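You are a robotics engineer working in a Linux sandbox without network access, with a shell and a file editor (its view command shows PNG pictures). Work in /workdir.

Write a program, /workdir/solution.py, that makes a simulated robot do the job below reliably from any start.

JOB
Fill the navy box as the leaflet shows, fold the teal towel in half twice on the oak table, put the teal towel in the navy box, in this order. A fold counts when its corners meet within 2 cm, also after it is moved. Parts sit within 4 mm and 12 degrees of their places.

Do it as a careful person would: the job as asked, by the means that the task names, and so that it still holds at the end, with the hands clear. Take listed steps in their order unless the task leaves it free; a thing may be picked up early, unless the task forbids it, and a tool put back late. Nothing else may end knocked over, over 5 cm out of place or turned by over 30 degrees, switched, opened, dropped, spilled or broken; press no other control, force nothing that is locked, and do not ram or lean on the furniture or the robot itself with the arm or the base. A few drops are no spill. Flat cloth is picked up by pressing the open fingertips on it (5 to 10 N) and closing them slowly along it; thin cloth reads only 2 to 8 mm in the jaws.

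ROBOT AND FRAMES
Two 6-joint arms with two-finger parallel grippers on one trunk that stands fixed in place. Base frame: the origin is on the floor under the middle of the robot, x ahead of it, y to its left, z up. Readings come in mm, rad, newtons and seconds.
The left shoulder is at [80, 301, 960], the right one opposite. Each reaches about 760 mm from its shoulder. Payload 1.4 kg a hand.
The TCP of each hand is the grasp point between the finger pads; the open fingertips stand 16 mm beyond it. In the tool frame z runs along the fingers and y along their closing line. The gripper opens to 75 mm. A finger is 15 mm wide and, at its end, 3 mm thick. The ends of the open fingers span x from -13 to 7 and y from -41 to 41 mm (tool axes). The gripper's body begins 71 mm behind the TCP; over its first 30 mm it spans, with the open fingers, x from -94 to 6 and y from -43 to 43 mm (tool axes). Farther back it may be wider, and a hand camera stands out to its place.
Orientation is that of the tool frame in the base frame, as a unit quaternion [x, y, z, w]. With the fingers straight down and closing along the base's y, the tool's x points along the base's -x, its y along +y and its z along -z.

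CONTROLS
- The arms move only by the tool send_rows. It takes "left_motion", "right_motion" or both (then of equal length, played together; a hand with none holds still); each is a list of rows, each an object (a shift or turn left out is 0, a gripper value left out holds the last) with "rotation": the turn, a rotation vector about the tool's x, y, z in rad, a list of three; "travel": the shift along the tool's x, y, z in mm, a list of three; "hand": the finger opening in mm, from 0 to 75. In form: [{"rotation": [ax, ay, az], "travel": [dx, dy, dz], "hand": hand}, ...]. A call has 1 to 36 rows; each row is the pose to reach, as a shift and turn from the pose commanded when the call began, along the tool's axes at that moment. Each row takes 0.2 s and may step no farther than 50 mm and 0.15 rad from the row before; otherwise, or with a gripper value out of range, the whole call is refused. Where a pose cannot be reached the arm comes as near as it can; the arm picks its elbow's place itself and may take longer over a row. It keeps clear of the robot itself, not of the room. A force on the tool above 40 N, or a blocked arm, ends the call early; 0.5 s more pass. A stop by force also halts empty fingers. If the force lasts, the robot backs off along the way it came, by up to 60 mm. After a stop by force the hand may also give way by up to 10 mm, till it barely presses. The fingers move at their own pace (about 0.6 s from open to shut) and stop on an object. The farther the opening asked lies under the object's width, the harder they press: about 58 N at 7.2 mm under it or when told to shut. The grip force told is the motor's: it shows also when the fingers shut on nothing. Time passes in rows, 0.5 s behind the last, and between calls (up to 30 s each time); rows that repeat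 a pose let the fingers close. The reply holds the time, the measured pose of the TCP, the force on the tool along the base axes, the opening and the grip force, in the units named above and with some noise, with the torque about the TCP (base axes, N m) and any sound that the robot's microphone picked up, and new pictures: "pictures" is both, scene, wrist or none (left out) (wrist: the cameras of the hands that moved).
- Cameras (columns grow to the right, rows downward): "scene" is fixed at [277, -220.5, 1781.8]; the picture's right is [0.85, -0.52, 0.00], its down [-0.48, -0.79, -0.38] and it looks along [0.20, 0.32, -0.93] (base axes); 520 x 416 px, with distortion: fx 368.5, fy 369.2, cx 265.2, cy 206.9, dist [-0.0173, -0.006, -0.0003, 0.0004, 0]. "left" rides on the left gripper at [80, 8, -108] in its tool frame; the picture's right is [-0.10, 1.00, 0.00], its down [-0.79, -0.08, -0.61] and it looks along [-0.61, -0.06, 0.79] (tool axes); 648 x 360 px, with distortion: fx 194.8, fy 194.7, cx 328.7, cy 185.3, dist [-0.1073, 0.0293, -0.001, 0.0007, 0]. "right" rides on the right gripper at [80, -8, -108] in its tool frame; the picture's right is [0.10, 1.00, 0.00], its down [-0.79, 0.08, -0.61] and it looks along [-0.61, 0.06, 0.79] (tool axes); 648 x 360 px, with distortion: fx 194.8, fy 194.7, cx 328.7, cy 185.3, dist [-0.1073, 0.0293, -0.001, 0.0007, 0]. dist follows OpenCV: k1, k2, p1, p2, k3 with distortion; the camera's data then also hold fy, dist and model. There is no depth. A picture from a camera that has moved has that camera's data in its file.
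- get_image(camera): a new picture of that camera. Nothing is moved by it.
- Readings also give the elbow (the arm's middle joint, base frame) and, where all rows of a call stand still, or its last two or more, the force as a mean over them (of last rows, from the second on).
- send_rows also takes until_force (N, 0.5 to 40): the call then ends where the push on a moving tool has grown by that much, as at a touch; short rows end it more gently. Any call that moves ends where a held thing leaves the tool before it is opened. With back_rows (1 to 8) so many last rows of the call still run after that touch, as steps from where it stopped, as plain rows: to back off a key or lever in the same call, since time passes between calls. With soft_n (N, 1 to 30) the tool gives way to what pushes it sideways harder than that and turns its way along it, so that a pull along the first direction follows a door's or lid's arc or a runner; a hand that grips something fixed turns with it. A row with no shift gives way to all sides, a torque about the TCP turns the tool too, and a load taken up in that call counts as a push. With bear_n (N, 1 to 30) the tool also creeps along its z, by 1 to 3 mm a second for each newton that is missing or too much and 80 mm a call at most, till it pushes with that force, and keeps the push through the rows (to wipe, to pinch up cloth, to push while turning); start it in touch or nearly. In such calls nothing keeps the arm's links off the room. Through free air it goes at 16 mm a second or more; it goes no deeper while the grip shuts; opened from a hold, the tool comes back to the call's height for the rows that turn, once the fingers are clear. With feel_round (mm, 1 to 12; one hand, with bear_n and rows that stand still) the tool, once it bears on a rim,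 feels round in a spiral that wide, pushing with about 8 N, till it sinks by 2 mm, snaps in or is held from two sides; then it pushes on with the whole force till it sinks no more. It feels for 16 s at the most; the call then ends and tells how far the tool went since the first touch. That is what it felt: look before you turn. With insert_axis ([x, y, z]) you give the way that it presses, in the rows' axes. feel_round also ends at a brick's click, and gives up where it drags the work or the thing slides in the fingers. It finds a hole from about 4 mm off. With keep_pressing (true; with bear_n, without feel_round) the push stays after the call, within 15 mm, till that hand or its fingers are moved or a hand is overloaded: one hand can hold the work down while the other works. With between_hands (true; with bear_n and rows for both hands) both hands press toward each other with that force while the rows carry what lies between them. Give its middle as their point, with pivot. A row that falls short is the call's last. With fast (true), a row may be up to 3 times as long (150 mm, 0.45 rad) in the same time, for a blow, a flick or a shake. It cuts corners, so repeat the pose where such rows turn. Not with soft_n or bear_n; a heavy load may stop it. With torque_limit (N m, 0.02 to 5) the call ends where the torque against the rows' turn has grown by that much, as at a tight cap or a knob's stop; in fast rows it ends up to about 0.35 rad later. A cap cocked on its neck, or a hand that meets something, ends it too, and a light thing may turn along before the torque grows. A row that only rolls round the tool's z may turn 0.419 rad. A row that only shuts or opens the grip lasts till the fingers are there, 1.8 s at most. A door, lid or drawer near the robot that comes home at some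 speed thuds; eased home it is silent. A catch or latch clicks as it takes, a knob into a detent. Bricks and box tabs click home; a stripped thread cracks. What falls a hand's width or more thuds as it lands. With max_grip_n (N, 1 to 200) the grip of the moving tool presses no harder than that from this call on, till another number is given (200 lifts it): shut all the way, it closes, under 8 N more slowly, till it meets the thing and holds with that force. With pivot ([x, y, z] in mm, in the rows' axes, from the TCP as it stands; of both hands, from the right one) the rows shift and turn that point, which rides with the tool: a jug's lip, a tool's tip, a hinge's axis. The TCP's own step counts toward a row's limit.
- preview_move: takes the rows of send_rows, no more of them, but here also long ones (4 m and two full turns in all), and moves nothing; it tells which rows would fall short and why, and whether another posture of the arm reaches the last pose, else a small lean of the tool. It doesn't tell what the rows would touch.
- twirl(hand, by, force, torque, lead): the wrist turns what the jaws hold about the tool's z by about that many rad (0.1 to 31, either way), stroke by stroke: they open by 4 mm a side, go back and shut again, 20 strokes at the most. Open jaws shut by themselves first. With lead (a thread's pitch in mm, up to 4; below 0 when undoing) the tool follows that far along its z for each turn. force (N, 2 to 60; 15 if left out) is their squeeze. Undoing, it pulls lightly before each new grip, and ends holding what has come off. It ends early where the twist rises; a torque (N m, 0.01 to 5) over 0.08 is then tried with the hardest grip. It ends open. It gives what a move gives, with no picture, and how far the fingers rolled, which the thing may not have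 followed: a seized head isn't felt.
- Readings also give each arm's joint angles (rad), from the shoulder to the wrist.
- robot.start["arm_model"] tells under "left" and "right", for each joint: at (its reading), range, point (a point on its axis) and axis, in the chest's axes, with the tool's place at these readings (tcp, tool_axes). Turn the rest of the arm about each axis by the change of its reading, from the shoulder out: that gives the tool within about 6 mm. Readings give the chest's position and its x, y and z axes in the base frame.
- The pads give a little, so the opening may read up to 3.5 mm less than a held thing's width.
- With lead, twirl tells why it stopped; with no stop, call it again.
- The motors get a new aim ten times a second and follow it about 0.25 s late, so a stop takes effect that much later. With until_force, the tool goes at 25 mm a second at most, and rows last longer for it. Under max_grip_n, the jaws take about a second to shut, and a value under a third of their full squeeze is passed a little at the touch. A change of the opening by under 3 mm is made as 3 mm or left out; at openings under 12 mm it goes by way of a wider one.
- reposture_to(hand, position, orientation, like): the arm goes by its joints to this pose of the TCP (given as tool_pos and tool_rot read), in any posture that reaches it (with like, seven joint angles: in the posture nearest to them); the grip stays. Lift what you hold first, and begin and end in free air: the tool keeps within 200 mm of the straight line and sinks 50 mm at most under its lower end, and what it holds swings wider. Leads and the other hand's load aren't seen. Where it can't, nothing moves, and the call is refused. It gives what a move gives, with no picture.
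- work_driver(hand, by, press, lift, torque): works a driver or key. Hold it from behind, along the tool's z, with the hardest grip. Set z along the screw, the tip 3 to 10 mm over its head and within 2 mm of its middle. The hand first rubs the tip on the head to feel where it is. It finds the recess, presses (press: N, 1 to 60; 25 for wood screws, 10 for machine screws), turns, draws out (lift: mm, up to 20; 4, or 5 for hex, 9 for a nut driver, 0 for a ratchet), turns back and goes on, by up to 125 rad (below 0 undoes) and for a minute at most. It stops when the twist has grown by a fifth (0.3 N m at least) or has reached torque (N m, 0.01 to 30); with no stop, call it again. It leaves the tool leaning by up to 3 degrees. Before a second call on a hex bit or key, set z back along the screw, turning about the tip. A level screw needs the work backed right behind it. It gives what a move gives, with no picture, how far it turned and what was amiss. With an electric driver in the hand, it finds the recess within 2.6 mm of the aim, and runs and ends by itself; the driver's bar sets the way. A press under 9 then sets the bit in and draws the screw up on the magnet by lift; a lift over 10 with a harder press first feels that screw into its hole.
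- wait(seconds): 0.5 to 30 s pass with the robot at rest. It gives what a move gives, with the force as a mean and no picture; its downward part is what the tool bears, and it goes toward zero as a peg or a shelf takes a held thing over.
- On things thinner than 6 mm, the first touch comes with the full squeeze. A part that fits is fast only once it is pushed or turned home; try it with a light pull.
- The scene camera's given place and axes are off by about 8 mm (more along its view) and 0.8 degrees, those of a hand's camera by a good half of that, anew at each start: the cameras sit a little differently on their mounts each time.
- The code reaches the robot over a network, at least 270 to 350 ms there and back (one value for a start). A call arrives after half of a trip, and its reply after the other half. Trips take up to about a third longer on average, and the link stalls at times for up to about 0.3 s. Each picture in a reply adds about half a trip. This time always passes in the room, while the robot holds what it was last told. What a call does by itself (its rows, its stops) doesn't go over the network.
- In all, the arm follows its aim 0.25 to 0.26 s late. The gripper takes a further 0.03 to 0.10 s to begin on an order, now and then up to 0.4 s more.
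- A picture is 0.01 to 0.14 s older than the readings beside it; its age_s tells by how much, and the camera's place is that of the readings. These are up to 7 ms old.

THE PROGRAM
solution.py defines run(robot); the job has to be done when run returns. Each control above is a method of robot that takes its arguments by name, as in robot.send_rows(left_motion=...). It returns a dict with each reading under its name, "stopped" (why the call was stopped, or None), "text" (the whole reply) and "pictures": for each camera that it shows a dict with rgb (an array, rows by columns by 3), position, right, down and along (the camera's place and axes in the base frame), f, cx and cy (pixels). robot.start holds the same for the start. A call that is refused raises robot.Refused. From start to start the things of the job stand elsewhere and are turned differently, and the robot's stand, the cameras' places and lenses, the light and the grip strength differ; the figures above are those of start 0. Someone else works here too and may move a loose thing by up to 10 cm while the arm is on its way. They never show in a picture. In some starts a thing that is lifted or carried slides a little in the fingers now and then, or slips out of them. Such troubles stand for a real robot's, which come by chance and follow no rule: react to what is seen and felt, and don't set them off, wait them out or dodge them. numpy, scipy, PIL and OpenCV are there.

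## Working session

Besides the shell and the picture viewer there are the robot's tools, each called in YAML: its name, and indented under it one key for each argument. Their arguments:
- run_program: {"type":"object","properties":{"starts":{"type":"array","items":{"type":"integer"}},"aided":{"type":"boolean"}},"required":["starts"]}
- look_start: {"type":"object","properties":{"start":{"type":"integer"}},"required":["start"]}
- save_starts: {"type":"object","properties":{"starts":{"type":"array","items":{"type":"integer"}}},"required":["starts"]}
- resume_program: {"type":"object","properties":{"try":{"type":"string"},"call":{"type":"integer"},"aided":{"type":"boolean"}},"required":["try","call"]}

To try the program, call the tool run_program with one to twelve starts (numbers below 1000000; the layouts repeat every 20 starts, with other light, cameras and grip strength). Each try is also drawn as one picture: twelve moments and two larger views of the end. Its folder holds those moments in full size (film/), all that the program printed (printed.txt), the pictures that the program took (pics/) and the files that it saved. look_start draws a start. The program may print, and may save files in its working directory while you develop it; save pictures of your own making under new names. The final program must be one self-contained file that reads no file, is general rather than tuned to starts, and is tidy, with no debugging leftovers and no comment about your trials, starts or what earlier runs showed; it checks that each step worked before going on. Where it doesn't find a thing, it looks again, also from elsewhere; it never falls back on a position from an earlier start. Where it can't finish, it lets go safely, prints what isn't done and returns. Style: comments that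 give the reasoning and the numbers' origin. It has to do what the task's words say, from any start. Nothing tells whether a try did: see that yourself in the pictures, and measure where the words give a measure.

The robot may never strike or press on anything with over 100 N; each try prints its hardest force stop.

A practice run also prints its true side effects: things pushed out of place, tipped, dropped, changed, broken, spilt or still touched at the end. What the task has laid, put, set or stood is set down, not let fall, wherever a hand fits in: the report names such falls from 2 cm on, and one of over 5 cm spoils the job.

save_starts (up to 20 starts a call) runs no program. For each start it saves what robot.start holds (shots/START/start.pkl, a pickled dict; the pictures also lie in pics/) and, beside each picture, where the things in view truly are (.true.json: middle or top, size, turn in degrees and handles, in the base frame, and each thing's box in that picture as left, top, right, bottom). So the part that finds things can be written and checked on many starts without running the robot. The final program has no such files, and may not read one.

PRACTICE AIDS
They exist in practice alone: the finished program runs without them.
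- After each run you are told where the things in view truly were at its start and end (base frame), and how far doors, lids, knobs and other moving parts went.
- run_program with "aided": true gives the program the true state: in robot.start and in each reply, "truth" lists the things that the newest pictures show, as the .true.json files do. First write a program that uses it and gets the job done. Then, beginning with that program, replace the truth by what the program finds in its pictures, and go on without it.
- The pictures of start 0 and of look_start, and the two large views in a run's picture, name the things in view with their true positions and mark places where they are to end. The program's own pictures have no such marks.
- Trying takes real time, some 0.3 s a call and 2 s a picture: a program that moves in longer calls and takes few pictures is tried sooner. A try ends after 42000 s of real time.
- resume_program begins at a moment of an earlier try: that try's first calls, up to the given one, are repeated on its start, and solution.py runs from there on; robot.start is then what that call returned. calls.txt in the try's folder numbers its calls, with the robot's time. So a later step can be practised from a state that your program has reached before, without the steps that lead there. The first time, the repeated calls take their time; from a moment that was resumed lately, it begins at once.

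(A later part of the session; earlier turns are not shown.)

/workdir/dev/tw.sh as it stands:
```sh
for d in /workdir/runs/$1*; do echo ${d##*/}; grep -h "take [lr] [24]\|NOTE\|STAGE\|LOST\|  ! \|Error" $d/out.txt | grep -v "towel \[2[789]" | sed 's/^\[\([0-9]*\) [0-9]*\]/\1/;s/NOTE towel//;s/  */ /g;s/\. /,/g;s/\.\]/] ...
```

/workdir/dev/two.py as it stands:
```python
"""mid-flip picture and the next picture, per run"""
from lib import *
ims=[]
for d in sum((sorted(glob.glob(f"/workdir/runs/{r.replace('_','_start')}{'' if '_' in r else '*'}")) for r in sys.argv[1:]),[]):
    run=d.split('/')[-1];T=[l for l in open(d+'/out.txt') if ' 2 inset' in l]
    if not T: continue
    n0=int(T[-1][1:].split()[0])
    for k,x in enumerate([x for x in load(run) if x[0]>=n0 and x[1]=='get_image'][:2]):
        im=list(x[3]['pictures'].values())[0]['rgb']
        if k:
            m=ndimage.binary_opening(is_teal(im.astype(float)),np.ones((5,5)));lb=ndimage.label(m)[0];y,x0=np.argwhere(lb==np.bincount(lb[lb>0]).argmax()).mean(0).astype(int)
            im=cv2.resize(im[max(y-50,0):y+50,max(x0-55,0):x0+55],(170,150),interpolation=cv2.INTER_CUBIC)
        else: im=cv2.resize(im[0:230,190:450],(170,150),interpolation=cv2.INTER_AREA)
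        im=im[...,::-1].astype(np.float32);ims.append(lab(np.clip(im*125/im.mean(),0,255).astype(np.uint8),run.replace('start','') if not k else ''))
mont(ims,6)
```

run_program:
  starts: [0,37,1,3,27,8,35,19,7,15,30,2]
  aided: true

```text
start 0: the program ran to its end; ended at 288 s after 148 calls; force stops 0; side effects: none; picture: runs/077_start0/film.png
truly, at the start (base frame, mm): white gift ball middle [735.0, 385.0, 761.0], turned 12.0 degrees; yellow gift ball middle [394.0, 487.0, 761.0], turned -163.0 degrees; pink gift ball middle [489.0, 522.0, 761.0], turned -95.0 degrees; orange golf tee middle [384.0, 335.0, 781.0], turned -91.0 degrees; orange golf tee middle [419.0, 336.0, 781.0], turned -91.0 degrees; orange golf tee middle [455.0, 335.0, 781.0], turned -91.0 degrees; orange golf tee middle [491.0, 335.0, 781.0], turned -91.0 degrees; silver pitch repairer middle [539.0, 333.0, 782.0], turned -91.0 degrees; red ball marker middle [589.0, 333.0, 766.0], turned -91.0 degrees; teal towel middle [502.0, 53.0, 743.0], its own corners [[360.0, 252.0, 743.0], [357.0, -129.0, 743.0], [635.0, -141.0, 743.0], [638.0, 240.0, 745.0]], 100% lying open; oak table top [690.0, 50.0, 740.0], turned -90.0 degrees; navy box top [611.0, -285.0, 746.0], turned -90.0 degrees; wooden stock block middle [491.0, 372.0, 751.0], turned -91.0 degrees; navy box middle [550.0, -285.0, 757.0], turned -90.0 degrees
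truly, at the end (base frame, mm): white gift ball middle [735.0, 385.0, 761.0], turned 12.0 degrees; yellow gift ball middle [576.0, 491.0, 773.0], turned -144.0 degrees; pink gift ball middle [416.0, 494.0, 773.0], turned -76.0 degrees; orange golf tee middle [384.0, 427.0, 781.0], turned -90.0 degrees; orange golf tee middle [420.0, 426.0, 781.0], turned -91.0 degrees; orange golf tee middle [456.0, 425.0, 781.0], turned -91.0 degrees; orange golf tee middle [492.0, 424.0, 781.0], turned -91.0 degrees; silver pitch repairer middle [537.0, 422.0, 782.0], turned -91.0 degrees; red ball marker middle [590.0, 419.0, 766.0], turned -91.0 degrees; teal towel middle [615.0, -299.0, 759.0], its own corners [[543.0, -208.0, 755.0], [540.0, -214.0, 767.0], [541.0, -221.0, 771.0], [550.0, -214.0, 749.0]], 27% lying open; oak table top [690.0, 50.0, 740.0], turned -90.0 degrees; navy box top [611.0, -285.0, 746.0], turned -90.0 degrees; navy box middle [550.0, -285.0, 757.0], turned -90.0 degrees; wooden stock block middle [491.0, 460.0, 751.0], turned -91.0 degrees

start 37: the program ran to its end; ended at 298 s after 143 calls; force stops 0; side effects: none; picture: runs/077_start37/film.png
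truly, at the start (base frame, mm): white gift ball middle [366.0, 292.0, 761.0], turned -100.0 degrees; yellow gift ball middle [589.0, 487.0, 761.0], turned 61.0 degrees; pink gift ball middle [456.0, 527.0, 761.0], turned -142.0 degrees; orange golf tee middle [443.0, 314.0, 781.0], turned -85.0 degrees; orange golf tee middle [478.0, 318.0, 781.0], turned -85.0 degrees; orange golf tee middle [514.0, 321.0, 781.0], turned -85.0 degrees; orange golf tee middle [550.0, 324.0, 781.0], turned -85.0 degrees; silver pitch repairer middle [597.0, 327.0, 782.0], turned -85.0 degrees; red ball marker middle [647.0, 331.0, 766.0], turned -85.0 degrees; teal towel middle [576.0, 66.0, 743.0], its own corners [[437.0, 267.0, 743.0], [428.0, -114.0, 743.0], [706.0, -130.0, 743.0], [715.0, 251.0, 745.0]], 100% lying open; oak table top [690.0, 50.0, 740.0], turned -90.0 degrees; navy box top [611.0, -285.0, 746.0], turned -90.0 degrees; navy box middle [550.0, -285.0, 757.0], turned -90.0 degrees; wooden stock block middle [545.0, 360.0, 751.0], turned -85.0 degrees
truly, at the end (base frame, mm): white gift ball middle [366.0, 292.0, 761.0], turned -100.0 degrees; yellow gift ball middle [632.0, 510.0, 773.0], turned 2.0 degrees; pink gift ball middle [472.0, 500.0, 773.0], turned -112.0 degrees; orange golf tee middle [446.0, 430.0, 781.0], turned -84.0 degrees; orange golf tee middle [482.0, 432.0, 781.0], turned -85.0 degrees; orange golf tee middle [518.0, 435.0, 781.0], turned -85.0 degrees; orange golf tee middle [554.0, 437.0, 781.0], turned -85.0 degrees; silver pitch repairer middle [600.0, 438.0, 782.0], turned -87.0 degrees; red ball marker middle [652.0, 442.0, 766.0], turned -86.0 degrees; teal towel middle [610.0, -294.0, 759.0], its own corners [[529.0, -215.0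, 754.0], [533.0, -217.0, 767.0], [531.0, -221.0, 771.0], [534.0, -218.0, 749.0]], 27% lying open; oak table top [690.0, 50.0, 740.0], turned -90.0 degrees; navy box top [611.0, -285.0, 746.0], turned -90.0 degrees; navy box middle [550.0, -285.0, 757.0], turned -90.0 degrees; wooden stock block middle [549.0, 472.0, 751.0], turned -87.0 degrees

start 1: the program ran to its end; ended at 283 s after 133 calls; force stops 0; side effects: none; picture: runs/077_start1/film.png
truly, at the start (base frame, mm): white gift ball middle [305.0, 432.0, 761.0], turned 110.0 degrees; yellow gift ball middle [629.0, 479.0, 761.0], turned 8.0 degrees; pink gift ball middle [480.0, 465.0, 773.0], turned -180.0 degrees; orange golf tee middle [369.0, 395.0, 781.0], turned -90.0 degrees; orange golf tee middle [404.0, 396.0, 781.0], turned -90.0 degrees; orange golf tee middle [440.0, 396.0, 781.0], turned -90.0 degrees; orange golf tee middle [476.0, 396.0, 781.0], turned -90.0 degrees; silver pitch repairer middle [524.0, 395.0, 782.0], turned -90.0 degrees; red ball marker middle [574.0, 395.0, 766.0], turned -90.0 degrees; teal towel middle [525.0, 139.0, 743.0], its own corners [[379.0, 335.0, 743.0], [383.0, -45.0, 743.0], [662.0, -53.0, 743.0], [658.0, 328.0, 745.0]], 100% lying open; oak table top [640.0, 100.0, 740.0], turned -90.0 degrees; navy box top [561.0, -235.0, 746.0], turned -90.0 degrees; navy box middle [500.0, -235.0, 757.0], turned -90.0 degrees; wooden stock block middle [475.0, 432.0, 751.0], turned -90.0 degrees
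truly, at the end (base frame, mm): white gift ball middle [305.0, 432.0, 761.0], turned 110.0 degrees; yellow gift ball middle [639.0, 482.0, 761.0], turned -44.0 degrees; pink gift ball middle [412.0, 524.0, 773.0], turned 150.0 degrees; orange golf tee middle [377.0, 456.0, 781.0], turned -94.0 degrees; orange golf tee middle [413.0, 454.0, 781.0], turned -92.0 degrees; orange golf tee middle [449.0, 455.0, 781.0], turned -93.0 degrees; orange golf tee middle [485.0, 454.0, 781.0], turned -89.0 degrees; silver pitch repairer middle [532.0, 452.0, 782.0], turned -91.0 degrees; red ball marker middle [587.0, 452.0, 766.0], turned -91.0 degrees; teal towel middle [567.0, -251.0, 759.0], its own corners [[491.0, -162.0, 754.0], [496.0, -166.0, 766.0], [502.0, -166.0, 773.0], [492.0, -174.0, 749.0]], 26% lying open; oak table top [640.0, 100.0, 740.0], turned -90.0 degrees; navy box top [561.0, -235.0, 746.0], turned -90.0 degrees; navy box middle [500.0, -235.0, 757.0], turned -90.0 degrees; wooden stock block middle [486.0, 490.0, 751.0], turned -91.0 degrees

start 3: the program ran to its end; ended at 264 s after 128 calls; force stops 0; side effects: none; picture: runs/077_start3/film.png
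truly, at the start (base frame, mm): white gift ball middle [634.0, 341.0, 761.0], turned -126.0 degrees; yellow gift ball middle [635.0, 433.0, 761.0], turned 81.0 degrees; pink gift ball middle [538.0, 486.0, 761.0], turned 173.0 degrees; orange golf tee middle [349.0, 337.0, 781.0], turned -92.0 degrees; orange golf tee middle [384.0, 337.0, 781.0], turned -92.0 degrees; orange golf tee middle [420.0, 335.0, 781.0], turned -92.0 degrees; orange golf tee middle [456.0, 334.0, 781.0], turned -92.0 degrees; silver pitch repairer middle [504.0, 331.0, 782.0], turned -92.0 degrees; red ball marker middle [554.0, 329.0, 766.0], turned -92.0 degrees; teal towel middle [476.0, 81.0, 743.0], its own corners [[322.0, 271.0, 743.0], [342.0, -109.0, 743.0], [620.0, -105.0, 743.0], [601.0, 275.0, 745.0]], 100% lying open; oak table top [640.0, 50.0, 740.0], turned -90.0 degrees; navy box top [561.0, -285.0, 746.0], turned -90.0 degrees; wooden stock block middle [457.0, 370.0, 751.0], turned -92.0 degrees; navy box middle [500.0, -285.0, 757.0], turned -90.0 degrees
truly, at the end (base frame, mm): white gift ball middle [634.0, 341.0, 761.0], turned -126.0 degrees; yellow gift ball middle [635.0, 433.0, 761.0], turned 81.0 degrees; pink gift ball middle [385.0, 502.0, 773.0], turned -161.0 degrees; orange golf tee middle [352.0, 434.0, 781.0], turned -92.0 degrees; orange golf tee middle [388.0, 433.0, 781.0], turned -92.0 degrees; orange golf tee middle [424.0, 432.0, 781.0], turned -92.0 degrees; orange golf tee middle [457.0, 428.0, 781.0], turned -94.0 degrees; silver pitch repairer middle [505.0, 428.0, 782.0], turned -92.0 degrees; red ball marker middle [558.0, 424.0, 766.0], turned -92.0 degrees; teal towel middle [564.0, -298.0, 759.0], its own corners [[494.0, -200.0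, 754.0], [495.0, -218.0, 766.0], [495.0, -218.0, 772.0], [495.0, -212.0, 749.0]], 27% lying open; oak table top [640.0, 50.0, 740.0], turned -90.0 degrees; navy box top [561.0, -285.0, 746.0], turned -90.0 degrees; navy box middle [500.0, -285.0, 757.0], turned -90.0 degrees; wooden stock block middle [459.0, 467.0, 751.0], turned -92.0 degrees

start 27: the program ran to its end; ended at 268 s after 133 calls; force stops 0; side effects: none; picture: runs/077_start27/film.png
truly, at the start (base frame, mm): white gift ball middle [679.0, 74.0, 761.0], turned -90.0 degrees; yellow gift ball middle [656.0, -32.0, 761.0], turned 56.0 degrees; pink gift ball middle [439.0, 84.0, 761.0], turned -15.0 degrees; orange golf tee middle [280.0, -72.0, 781.0], turned -88.0 degrees; orange golf tee middle [315.0, -70.0, 781.0], turned -88.0 degrees; orange golf tee middle [351.0, -68.0, 781.0], turned -88.0 degrees; orange golf tee middle [387.0, -67.0, 781.0], turned -88.0 degrees; silver pitch repairer middle [435.0, -65.0, 782.0], turned -88.0 degrees; red ball marker middle [485.0, -63.0, 766.0], turned -88.0 degrees; teal towel middle [435.0, -338.0, 743.0], its own corners [[302.0, -132.0, 743.0], [282.0, -512.0, 743.0], [559.0, -538.0, 743.0], [580.0, -158.0, 745.0]], 100% lying open; oak table top [590.0, -350.0, 740.0], turned -90.0 degrees; navy box top [511.0, -685.0, 746.0], turned -90.0 degrees; navy box middle [450.0, -685.0, 757.0], turned -90.0 degrees; wooden stock block middle [384.0, -30.0, 751.0], turned -88.0 degrees
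truly, at the end (base frame, mm): white gift ball middle [679.0, 74.0, 761.0], turned -90.0 degrees; yellow gift ball middle [656.0, -32.0, 761.0], turned 56.0 degrees; pink gift ball middle [307.0, 47.0, 773.0], turned -52.0 degrees; orange golf tee middle [277.0, -23.0, 781.0], turned -89.0 degrees; orange golf tee middle [313.0, -21.0, 781.0], turned -89.0 degrees; orange golf tee middle [349.0, -20.0, 781.0], turned -89.0 degrees; orange golf tee middle [385.0, -19.0, 781.0], turned -91.0 degrees; silver pitch repairer middle [433.0, -19.0, 782.0], turned -88.0 degrees; red ball marker middle [485.0, -15.0, 766.0], turned -88.0 degrees; teal towel middle [507.0, -698.0, 759.0], its own corners [[428.0, -617.0, 754.0], [426.0, -616.0, 767.0], [430.0, -623.0, 772.0], [433.0, -622.0, 749.0]], 27% lying open; oak table top [590.0, -350.0, 740.0], turned -90.0 degrees; navy box top [511.0, -685.0, 746.0], turned -90.0 degrees; navy box middle [450.0, -685.0, 757.0], turned -90.0 degrees; leaflet middle [784.0, -429.0, 873.0], turned -98.0 degrees

start 8: the program ran to its end; ended at 254 s after 116 calls; force stops 0; side effects: none; picture: runs/077_start8/film.png
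truly, at the start (base frame, mm): white gift ball middle [649.0, 503.0, 761.0], turned -113.0 degrees; yellow gift ball middle [612.0, 366.0, 761.0], turned -71.0 degrees; pink gift ball middle [415.0, 590.0, 761.0], turned 15.0 degrees; orange golf tee middle [315.0, 342.0, 781.0], turned -90.0 degrees; orange golf tee middle [350.0, 342.0, 781.0], turned -90.0 degrees; orange golf tee middle [386.0, 342.0, 781.0], turned -90.0 degrees; orange golf tee middle [422.0, 342.0, 781.0], turned -90.0 degrees; silver pitch repairer middle [470.0, 341.0, 782.0], turned -90.0 degrees; red ball marker middle [520.0, 341.0, 766.0], turned -90.0 degrees; teal towel middle [506.0, 89.0, 743.0], its own corners [[352.0, 279.0, 743.0], [372.0, -101.0, 743.0], [651.0, -96.0, 743.0], [630.0, 284.0, 745.0]], 100% lying open; oak table top [590.0, 50.0, 740.0], turned -90.0 degrees; navy box top [511.0, -285.0, 746.0], turned -90.0 degrees; wooden stock block middle [421.0, 379.0, 751.0], turned -90.0 degrees; navy box middle [450.0, -285.0, 757.0], turned -90.0 degrees
truly, at the end (base frame, mm): white gift ball middle [649.0, 503.0, 761.0], turned -113.0 degrees; yellow gift ball middle [612.0, 366.0, 761.0], turned -71.0 degrees; pink gift ball middle [415.0, 590.0, 761.0], turned 15.0 degrees; orange golf tee middle [316.0, 401.0, 781.0], turned -94.0 degrees; orange golf tee middle [351.0, 404.0, 781.0], turned -90.0 degrees; orange golf tee middle [387.0, 402.0, 781.0], turned -90.0 degrees; orange golf tee middle [423.0, 399.0, 781.0], turned -90.0 degrees; silver pitch repairer middle [468.0, 401.0, 782.0], turned -91.0 degrees; red ball marker middle [522.0, 399.0, 766.0], turned -91.0 degrees; teal towel middle [512.0, -299.0, 759.0], its own corners [[434.0, -216.0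, 755.0], [435.0, -223.0, 766.0], [438.0, -221.0, 772.0], [439.0, -219.0, 749.0]], 26% lying open; oak table top [590.0, 50.0, 740.0], turned -90.0 degrees; navy box top [511.0, -285.0, 746.0], turned -90.0 degrees; navy box middle [450.0, -285.0, 757.0], turned -90.0 degrees; wooden stock block middle [422.0, 439.0, 751.0], turned -91.0 degrees

start 35: the program ran to its end; ended at 251 s after 117 calls; force stops 0; side effects: none; picture: runs/077_start35/film.png
truly, at the start (base frame, mm): white gift ball middle [537.0, 347.0, 761.0], turned 102.0 degrees; yellow gift ball middle [559.0, 453.0, 761.0], turned 8.0 degrees; pink gift ball middle [316.0, 575.0, 761.0], turned -87.0 degrees; orange golf tee middle [269.0, 395.0, 781.0], turned -90.0 degrees; orange golf tee middle [304.0, 396.0, 781.0], turned -90.0 degrees; orange golf tee middle [340.0, 396.0, 781.0], turned -90.0 degrees; orange golf tee middle [376.0, 396.0, 781.0], turned -90.0 degrees; silver pitch repairer middle [424.0, 395.0, 782.0], turned -90.0 degrees; red ball marker middle [474.0, 395.0, 766.0], turned -90.0 degrees; teal towel middle [432.0, 142.0, 743.0], its own corners [[287.0, 339.0, 743.0], [290.0, -42.0, 743.0], [568.0, -50.0, 743.0], [565.0, 331.0, 745.0]], 100% lying open; oak table top [540.0, 100.0, 740.0], turned -90.0 degrees; navy box top [461.0, -235.0, 746.0], turned -90.0 degrees; wooden stock block middle [375.0, 432.0, 751.0], turned -90.0 degrees; navy box middle [400.0, -235.0, 757.0], turned -90.0 degrees; leaflet middle [690.0, 87.0, 873.0], turned -89.0 degrees
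truly, at the end (base frame, mm): white gift ball middle [537.0, 347.0, 761.0], turned 102.0 degrees; yellow gift ball middle [559.0, 453.0, 761.0], turned 8.0 degrees; pink gift ball middle [316.0, 575.0, 761.0], turned -87.0 degrees; orange golf tee middle [266.0, 432.0, 781.0], turned -92.0 degrees; orange golf tee middle [304.0, 430.0, 781.0], turned -91.0 degrees; orange golf tee middle [338.0, 427.0, 781.0], turned -91.0 degrees; orange golf tee middle [374.0, 426.0, 781.0], turned -91.0 degrees; silver pitch repairer middle [422.0, 426.0, 782.0], turned -91.0 degrees; red ball marker middle [475.0, 426.0, 766.0], turned -91.0 degrees; teal towel middle [466.0, -251.0, 759.0], its own corners [[403.0, -157.0, 754.0], [399.0, -159.0, 766.0], [398.0, -165.0, 772.0], [405.0, -167.0, 749.0]], 27% lying open; oak table top [540.0, 100.0, 740.0], turned -90.0 degrees; navy box top [461.0, -235.0, 746.0], turned -90.0 degrees; navy box middle [400.0, -235.0, 757.0], turned -90.0 degrees; wooden stock block middle [375.0, 465.0, 751.0], turned -91.0 degrees; leaflet middle [690.0, 87.0, 873.0], turned -89.0 degrees

start 19: the program ran to its end; ended at 236 s after 116 calls; force stops 0; side effects: none; picture: runs/077_start19/film.png
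truly, at the start (base frame, mm): white gift ball middle [636.0, 490.0, 761.0], turned 135.0 degrees; yellow gift ball middle [420.0, 573.0, 761.0], turned -119.0 degrees; pink gift ball middle [538.0, 363.0, 761.0], turned -115.0 degrees; orange golf tee middle [230.0, 382.0, 781.0], turned -87.0 degrees; orange golf tee middle [265.0, 385.0, 781.0], turned -87.0 degrees; orange golf tee middle [301.0, 387.0, 781.0], turned -87.0 degrees; orange golf tee middle [337.0, 388.0, 781.0], turned -87.0 degrees; silver pitch repairer middle [385.0, 390.0, 782.0], turned -87.0 degrees; red ball marker middle [435.0, 392.0, 766.0], turned -87.0 degrees; teal towel middle [389.0, 139.0, 743.0], its own corners [[238.0, 331.0, 743.0], [253.0, -49.0, 743.0], [531.0, -48.0, 743.0], [516.0, 332.0, 745.0]], 100% lying open; oak table top [540.0, 100.0, 740.0], turned -90.0 degrees; navy box top [461.0, -235.0, 746.0], turned -90.0 degrees; wooden stock block middle [334.0, 425.0, 751.0], turned -87.0 degrees; navy box middle [400.0, -235.0, 757.0], turned -90.0 degrees
truly, at the end (base frame, mm): white gift ball middle [636.0, 490.0, 761.0], turned 135.0 degrees; yellow gift ball middle [420.0, 573.0, 761.0], turned -119.0 degrees; pink gift ball middle [538.0, 363.0, 761.0], turned -115.0 degrees; orange golf tee middle [227.0, 428.0, 781.0], turned -87.0 degrees; orange golf tee middle [263.0, 432.0, 781.0], turned -88.0 degrees; orange golf tee middle [299.0, 434.0, 781.0], turned -88.0 degrees; orange golf tee middle [334.0, 435.0, 781.0], turned -87.0 degrees; silver pitch repairer middle [381.0, 437.0, 782.0], turned -87.0 degrees; red ball marker middle [434.0, 439.0, 766.0], turned -87.0 degrees; teal towel middle [465.0, -247.0, 759.0], its own corners [[389.0, -161.0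, 754.0], [387.0, -168.0, 765.0], [389.0, -165.0, 771.0], [392.0, -169.0, 749.0]], 26% lying open; oak table top [540.0, 100.0, 740.0], turned -90.0 degrees; navy box top [461.0, -235.0, 746.0], turned -90.0 degrees; navy box middle [400.0, -235.0, 757.0], turned -90.0 degrees; wooden stock block middle [333.0, 472.0, 751.0], turned -87.0 degrees; leaflet middle [717.0, -7.0, 873.0], turned -82.0 degrees

start 7: the program ran to its end; ended at 277 s after 136 calls; force stops 0; side effects: none; picture: runs/077_start7/film.png
truly, at the start (base frame, mm): white gift ball middle [679.0, 74.0, 761.0], turned -90.0 degrees; yellow gift ball middle [656.0, -32.0, 761.0], turned 56.0 degrees; pink gift ball middle [439.0, 84.0, 761.0], turned -15.0 degrees; orange golf tee middle [280.0, -72.0, 781.0], turned -88.0 degrees; orange golf tee middle [315.0, -70.0, 781.0], turned -88.0 degrees; orange golf tee middle [351.0, -68.0, 781.0], turned -88.0 degrees; orange golf tee middle [387.0, -67.0, 781.0], turned -88.0 degrees; silver pitch repairer middle [435.0, -65.0, 782.0], turned -88.0 degrees; red ball marker middle [485.0, -63.0, 766.0], turned -88.0 degrees; teal towel middle [435.0, -338.0, 743.0], its own corners [[302.0, -132.0, 743.0], [282.0, -512.0, 743.0], [559.0, -538.0, 743.0], [580.0, -158.0, 745.0]], 100% lying open; oak table top [590.0, -350.0, 740.0], turned -90.0 degrees; navy box top [511.0, -685.0, 746.0], turned -90.0 degrees; wooden stock block middle [384.0, -30.0, 751.0], turned -88.0 degrees
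truly, at the end (base frame, mm): white gift ball middle [679.0, 74.0, 761.0], turned -90.0 degrees; yellow gift ball middle [656.0, -32.0, 761.0], turned 56.0 degrees; pink gift ball middle [309.0, 45.0, 773.0], turned -51.0 degrees; orange golf tee middle [279.0, -27.0, 781.0], turned -88.0 degrees; orange golf tee middle [315.0, -26.0, 781.0], turned -88.0 degrees; orange golf tee middle [351.0, -24.0, 781.0], turned -88.0 degrees; orange golf tee middle [387.0, -22.0, 781.0], turned -88.0 degrees; silver pitch repairer middle [435.0, -19.0, 782.0], turned -86.0 degrees; red ball marker middle [488.0, -15.0, 766.0], turned -87.0 degrees; teal towel middle [515.0, -704.0, 759.0], its own corners [[439.0, -618.0, 755.0], [442.0, -621.0, 766.0], [448.0, -619.0, 773.0], [441.0, -626.0, 749.0]], 27% lying open; oak table top [590.0, -350.0, 740.0], turned -90.0 degrees; navy box top [511.0, -685.0, 746.0], turned -90.0 degrees; navy box middle [450.0, -685.0, 757.0], turned -90.0 degrees; leaflet middle [784.0, -429.0, 873.0], turned -98.0 degrees

start 15: the program ran to its end; ended at 250 s after 119 calls; force stops 0; side effects: none; picture: runs/077_start15/film.png
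truly, at the start (base frame, mm): white gift ball middle [537.0, 347.0, 761.0], turned 102.0 degrees; yellow gift ball middle [559.0, 453.0, 761.0], turned 8.0 degrees; pink gift ball middle [316.0, 575.0, 761.0], turned -87.0 degrees; orange golf tee middle [269.0, 395.0, 781.0], turned -90.0 degrees; orange golf tee middle [304.0, 396.0, 781.0], turned -90.0 degrees; orange golf tee middle [340.0, 396.0, 781.0], turned -90.0 degrees; orange golf tee middle [376.0, 396.0, 781.0], turned -90.0 degrees; silver pitch repairer middle [424.0, 395.0, 782.0], turned -90.0 degrees; red ball marker middle [474.0, 395.0, 766.0], turned -90.0 degrees; teal towel middle [432.0, 142.0, 743.0], its own corners [[287.0, 339.0, 743.0], [290.0, -42.0, 743.0], [568.0, -50.0, 743.0], [565.0, 331.0, 745.0]], 100% lying open; oak table top [540.0, 100.0, 740.0], turned -90.0 degrees; navy box top [461.0, -235.0, 746.0], turned -90.0 degrees; navy box middle [400.0, -235.0, 757.0], turned -90.0 degrees; wooden stock block middle [375.0, 432.0, 751.0], turned -90.0 degrees; leaflet middle [690.0, 87.0, 873.0], turned -89.0 degrees
truly, at the end (base frame, mm): white gift ball middle [537.0, 347.0, 761.0], turned 102.0 degrees; yellow gift ball middle [559.0, 453.0, 761.0], turned 8.0 degrees; pink gift ball middle [316.0, 575.0, 761.0], turned -87.0 degrees; orange golf tee middle [271.0, 426.0, 781.0], turned -90.0 degrees; orange golf tee middle [305.0, 429.0, 781.0], turned -90.0 degrees; orange golf tee middle [341.0, 429.0, 781.0], turned -92.0 degrees; orange golf tee middle [377.0, 429.0, 781.0], turned -91.0 degrees; silver pitch repairer middle [425.0, 430.0, 783.0], turned -90.0 degrees; red ball marker middle [477.0, 427.0, 766.0], turned -91.0 degrees; teal towel middle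 [457.0, -247.0, 758.0], its own corners [[379.0, -155.0, 754.0], [382.0, -166.0, 767.0], [387.0, -170.0, 771.0], [382.0, -168.0, 749.0]], 27% lying open; oak table top [540.0, 100.0, 740.0], turned -90.0 degrees; navy box top [461.0, -235.0, 746.0], turned -90.0 degrees; navy box middle [400.0, -235.0, 757.0], turned -90.0 degrees; wooden stock block middle [378.0, 464.0, 751.0], turned -90.0 degrees; leaflet middle [690.0, 87.0, 873.0], turned -89.0 degrees

start 30: the program ran to its end; ended at 299 s after 137 calls; force stops 0; side effects: none; picture: runs/077_start30/film.png
truly, at the start (base frame, mm): white gift ball middle [520.0, 450.0, 761.0], turned -154.0 degrees; yellow gift ball middle [711.0, 340.0, 761.0], turned -168.0 degrees; pink gift ball middle [628.0, 258.0, 761.0], turned -13.0 degrees; orange golf tee middle [351.0, 290.0, 781.0], turned -92.0 degrees; orange golf tee middle [386.0, 290.0, 781.0], turned -92.0 degrees; orange golf tee middle [422.0, 289.0, 781.0], turned -92.0 degrees; orange golf tee middle [458.0, 287.0, 781.0], turned -92.0 degrees; silver pitch repairer middle [506.0, 285.0, 782.0], turned -92.0 degrees; red ball marker middle [556.0, 284.0, 766.0], turned -92.0 degrees; teal towel middle [558.0, 37.0, 743.0], its own corners [[421.0, 240.0, 743.0], [409.0, -141.0, 743.0], [686.0, -160.0, 743.0], [698.0, 220.0, 745.0]], 100% lying open; oak table top [640.0, 0.0, 740.0], turned -90.0 degrees; navy box top [561.0, -335.0, 746.0], turned -90.0 degrees; navy box middle [500.0, -335.0, 757.0], turned -90.0 degrees; wooden stock block middle [458.0, 324.0, 751.0], turned -92.0 degrees
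truly, at the end (base frame, mm): white gift ball middle [383.0, 497.0, 773.0], turned 159.0 degrees; yellow gift ball middle [711.0, 340.0, 761.0], turned -168.0 degrees; pink gift ball middle [628.0, 258.0, 761.0], turned -13.0 degrees; orange golf tee middle [351.0, 429.0, 781.0], turned -94.0 degrees; orange golf tee middle [384.0, 427.0, 781.0], turned -90.0 degrees; orange golf tee middle [420.0, 427.0, 781.0], turned -87.0 degrees; orange golf tee middle [456.0, 427.0, 781.0], turned -89.0 degrees; silver pitch repairer middle [505.0, 424.0, 782.0], turned -92.0 degrees; red ball marker middle [557.0, 424.0, 766.0], turned -91.0 degrees; teal towel middle [553.0, -345.0, 759.0], its own corners [[475.0, -264.0, 755.0], [475.0, -257.0, 771.0], [483.0, -273.0, 771.0], [481.0, -267.0, 749.0]], 26% lying open; oak table top [640.0, 0.0, 740.0], turned -90.0 degrees; navy box top [561.0, -335.0, 746.0], turned -90.0 degrees; navy box middle [500.0, -335.0, 757.0], turned -90.0 degrees; wooden stock block middle [458.0, 463.0, 751.0], turned -92.0 degrees

start 2: the program ran to its end; ended at 281 s after 140 calls; force stops 0; side effects: none; picture: runs/077_start2/film.png
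truly, at the start (base frame, mm): white gift ball middle [267.0, 434.0, 761.0], turned -61.0 degrees; yellow gift ball middle [591.0, 507.0, 761.0], turned -176.0 degrees; pink gift ball middle [339.0, 548.0, 761.0], turned 150.0 degrees; orange golf tee middle [350.0, 321.0, 781.0], turned -92.0 degrees; orange golf tee middle [386.0, 322.0, 781.0], turned -92.0 degrees; orange golf tee middle [422.0, 320.0, 781.0], turned -92.0 degrees; orange golf tee middle [458.0, 319.0, 781.0], turned -92.0 degrees; silver pitch repairer middle [506.0, 317.0, 782.0], turned -92.0 degrees; red ball marker middle [556.0, 315.0, 766.0], turned -92.0 degrees; teal towel middle [381.0, 89.0, 743.0], its own corners [[245.0, 292.0, 743.0], [230.0, -88.0, 743.0], [508.0, -109.0, 743.0], [523.0, 271.0, 745.0]], 100% lying open; oak table top [540.0, 50.0, 740.0], turned -90.0 degrees; navy box top [461.0, -285.0, 746.0], turned -90.0 degrees; navy box middle [400.0, -285.0, 757.0], turned -90.0 degrees; wooden stock block middle [458.0, 356.0, 751.0], turned -92.0 degrees
truly, at the end (base frame, mm): white gift ball middle [267.0, 434.0, 761.0], turned -61.0 degrees; yellow gift ball middle [385.0, 473.0, 773.0], turned -159.0 degrees; pink gift ball middle [339.0, 548.0, 761.0], turned 150.0 degrees; orange golf tee middle [351.0, 406.0, 781.0], turned -92.0 degrees; orange golf tee middle [385.0, 404.0, 781.0], turned -94.0 degrees; orange golf tee middle [421.0, 403.0, 781.0], turned -94.0 degrees; orange golf tee middle [459.0, 402.0, 781.0], turned -92.0 degrees; silver pitch repairer middle [505.0, 398.0, 782.0], turned -91.0 degrees; red ball marker middle [557.0, 395.0, 766.0], turned -92.0 degrees; teal towel middle [461.0, -299.0, 759.0], its own corners [[389.0, -216.0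, 755.0], [388.0, -217.0, 769.0], [371.0, -230.0, 764.0], [392.0, -220.0, 749.0]], 29% lying open; oak table top [540.0, 50.0, 740.0], turned -90.0 degrees; navy box top [461.0, -285.0, 746.0], turned -90.0 degrees; navy box middle [400.0, -285.0, 757.0], turned -90.0 degrees; wooden stock block middle [458.0, 438.0, 751.0], turned -92.0 degrees
```

```bash
cd /workdir && sed -i 's/NOTE\\|  ! /NOTE\\|STAGE\\|LOST\\|  ! /; s/s\/take \/\/;/s\/take \/\/;s\/STAGE . \/\/;/' dev/tw.sh; sh dev/tw.sh 077; python3 dev/two.py 077
```

```text
077_start0
115 [148,387] L[-6,9] R[-7,12] gap117|123 l 2 [47,59] tip [51,46] op 5.5 F 4.0 0.50/0.0|130 [137,182] 2nd[-6,8] 3rd[-6,0] top[-1,-4] z[4,19,24] ** 13|139 r 4 [68,38] tip [76,47] op 8.8 F 9.0 0.50/0.0|148 [162,188] 2nd[-7,6] 3rd[-10,0] top[-9,-7] z[6,18,22] ** 13 bay[ 2,-3]|
077_start1
102 [142,378] L[-1,2] R[-9,16] gap100|109 l 2 [43,59] tip [52,39] op 6.4 F 8.0 0.20/0.0|116 [139,177] 2nd[0,13] 3rd[6,10] top[15,6] z[0,19,26] ** 17|124 r 4 [69,37] tip [74,43] op 9.3 F 8.0 0.40/0.0|133 [167,194] 2nd[-1,12] 3rd[4,8] top[10,8] z[5,17,24] ** 13 bay[ 8,-12]|
077_start15
89 [146,382] L[-1,11] R[-6,14] gap73|95 l 2 [44,60] tip [49,53] op 5.8 F 3.0 0.20/0.0|102 [140,183] 2nd[-1,10] 3rd[3,4] top[8,-1] z[3,20,24] ** 14|110 r 4 [68,37] tip [75,37] op 9.0 F 10.0 0.20/0.0|119 [153,196] 2nd[-3,13] 3rd[0,2] top[5,-2] z[5,18,22] ** 17 bay[ -4,-11]|
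077_start19
86 [151,388] L[ 2,11] R[-3,13] gap77|93 l 2 [42,59] tip [50,41] op 6.3 F 7.0 0.20/0.0|100 [138,188] 2nd[1,11] 3rd[-1,0] top[2,-2] z[3,18,23] ** 13|107 r 4 [69,39] tip [73,43] op 9.0 F 8.0 0.20/0.0|116 [153,187] 2nd[-3,8] 3rd[-5,1] top[-3,4] z[5,16,22] ** 9 bay[ 6,-9]|
077_start2
107 [152,385] L[0,7] R[ 6,12] gap96|115 l 2 [46,56] tip [51,36] op 6.4 F 7.0 0.25/0.0|122 [141,190] 2nd[1,6] 3rd[3,5] top[-7,-2] z[5,20,21] ** 12|131 r 4 [69,38] tip [74,44] op 9.0 F 8.0 0.20/0.0|140 [161,194] 2nd[-3,4] 3rd[-4,3] top[-21,-10] z[6,20,15] ** 23 bay[ -1,-10]|
077_start27
103 [146,385] L[-1,9] R[-8,14] gap71|111 r 2 [44,58] tip [52,42] op 8.6 F 8.0 0.20/0.0|118 [138,178] 2nd[-2,8] 3rd[1,9] top[5,-1] z[5,19,24] ** 11|124 r 4 [67,38] tip [75,41] op 8.6 F 12.0 0.20/0.0|133 [151,209] 2nd[-5,5] 3rd[-7,6] top[-3,-1] z[5,18,23] ** 9 bay[ -4,-14]|
077_start3
98 [153,381] L[0,8] R[-2,13] gap119|104 l 2 [44,59] tip [48,52] op 7.0 F 2.0 0.25/0.0|111 [138,179] 2nd[1,8] 3rd[2,-2] top[2,-6] z[4,19,24] ** 14|119 r 4 [69,37] tip [83,51] op 8.2 F 7.0 0.30/0.0|128 [167,192] 2nd[-1,12] 3rd[0,-6] top[0,-6] z[5,17,23] ** 18 bay[ 6,-9]|
077_start30
106 [150,385] L[-2,8] R[-8,13] gap166|114 l 2 [43,59] tip [52,43] op 6.8 F 7.0 0.30/0.0|121 [142,188] 2nd[-3,9] 3rd[5,17] top[7,-4] z[5,22,24] ** 21|128 r 4 [69,38] tip [77,43] op 8.8 F 7.0 0.25/0.0|137 [164,196] 2nd[-6,3] 3rd[-6,10] top[2,-6] z[6,22,22] ** 18 bay[-4,-9]|
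077_start35
87 [149,382] L[2,9] R[-6,13] gap78|94 l 2 [44,58] tip [49,37] op 6.8 F 8.0 0.20/0.0|101 [139,187] 2nd[1,9] 3rd[1,5] top[4,0] z[4,19,24] ** 9|108 r 4 [69,37] tip [73,41] op 9.2 F 8.0 0.20/0.0|117 [148,197] 2nd[-2,10] 3rd[-6,8] top[-7,2] z[5,17,23] ** 10 bay[ 6,-9]|
077_start37
112 [150,382] L[-2,6] R[ 0,11] gap122|119 l 2 [46,56] tip [50,44] op 5.4 F 4.0 0.35/0.0|126 [142,183] 2nd[-3,6] 3rd[4,1] top[6,-2] z[4,21,25] ** 12|134 r 4 [68,37] tip [78,47] op 9.2 F 7.0 0.60/0.0|143 [165,193] 2nd[-5,3] 3rd[-1,1] top[-3,-3] z[5,18,22] ** 6 bay[-5,-1]|
077_start7
107 [147,377] L[0,9] R[-7,14] gap63|113 r 2 [43,58] tip [50,48] op 7.0 F 5.0 0.20/0.0|120 [142,178] 2nd[-1,10] 3rd[4,4] top[10,0] z[5,19,26] ** 15|127 r 4 [67,38] tip [73,42] op 8.7 F 14.0 0.20/0.0|136 [157,200] 2nd[-2,8] 3rd[1,5] top[7,7] z[6,17,24] ** 10 bay[ 5,-18]|
077_start8
85 [149,386] L[-1,11] R[-5,16] gap95|91 l 2 [45,58] tip [48,53] op 5.8 F 4.0 0.20/0.0|98 [142,177] 2nd[-1,11] 3rd[-1,-1] top[3,-2] z[3,18,23] ** 14|107 r 4 [67,37] tip [72,45] op 9.0 F 8.0 0.20/0.0|116 [156,191] 2nd[-5,3] 3rd[-4,-4] top[-1,-2] z[6,17,23] ** 7 bay[ 3,-11]|
```

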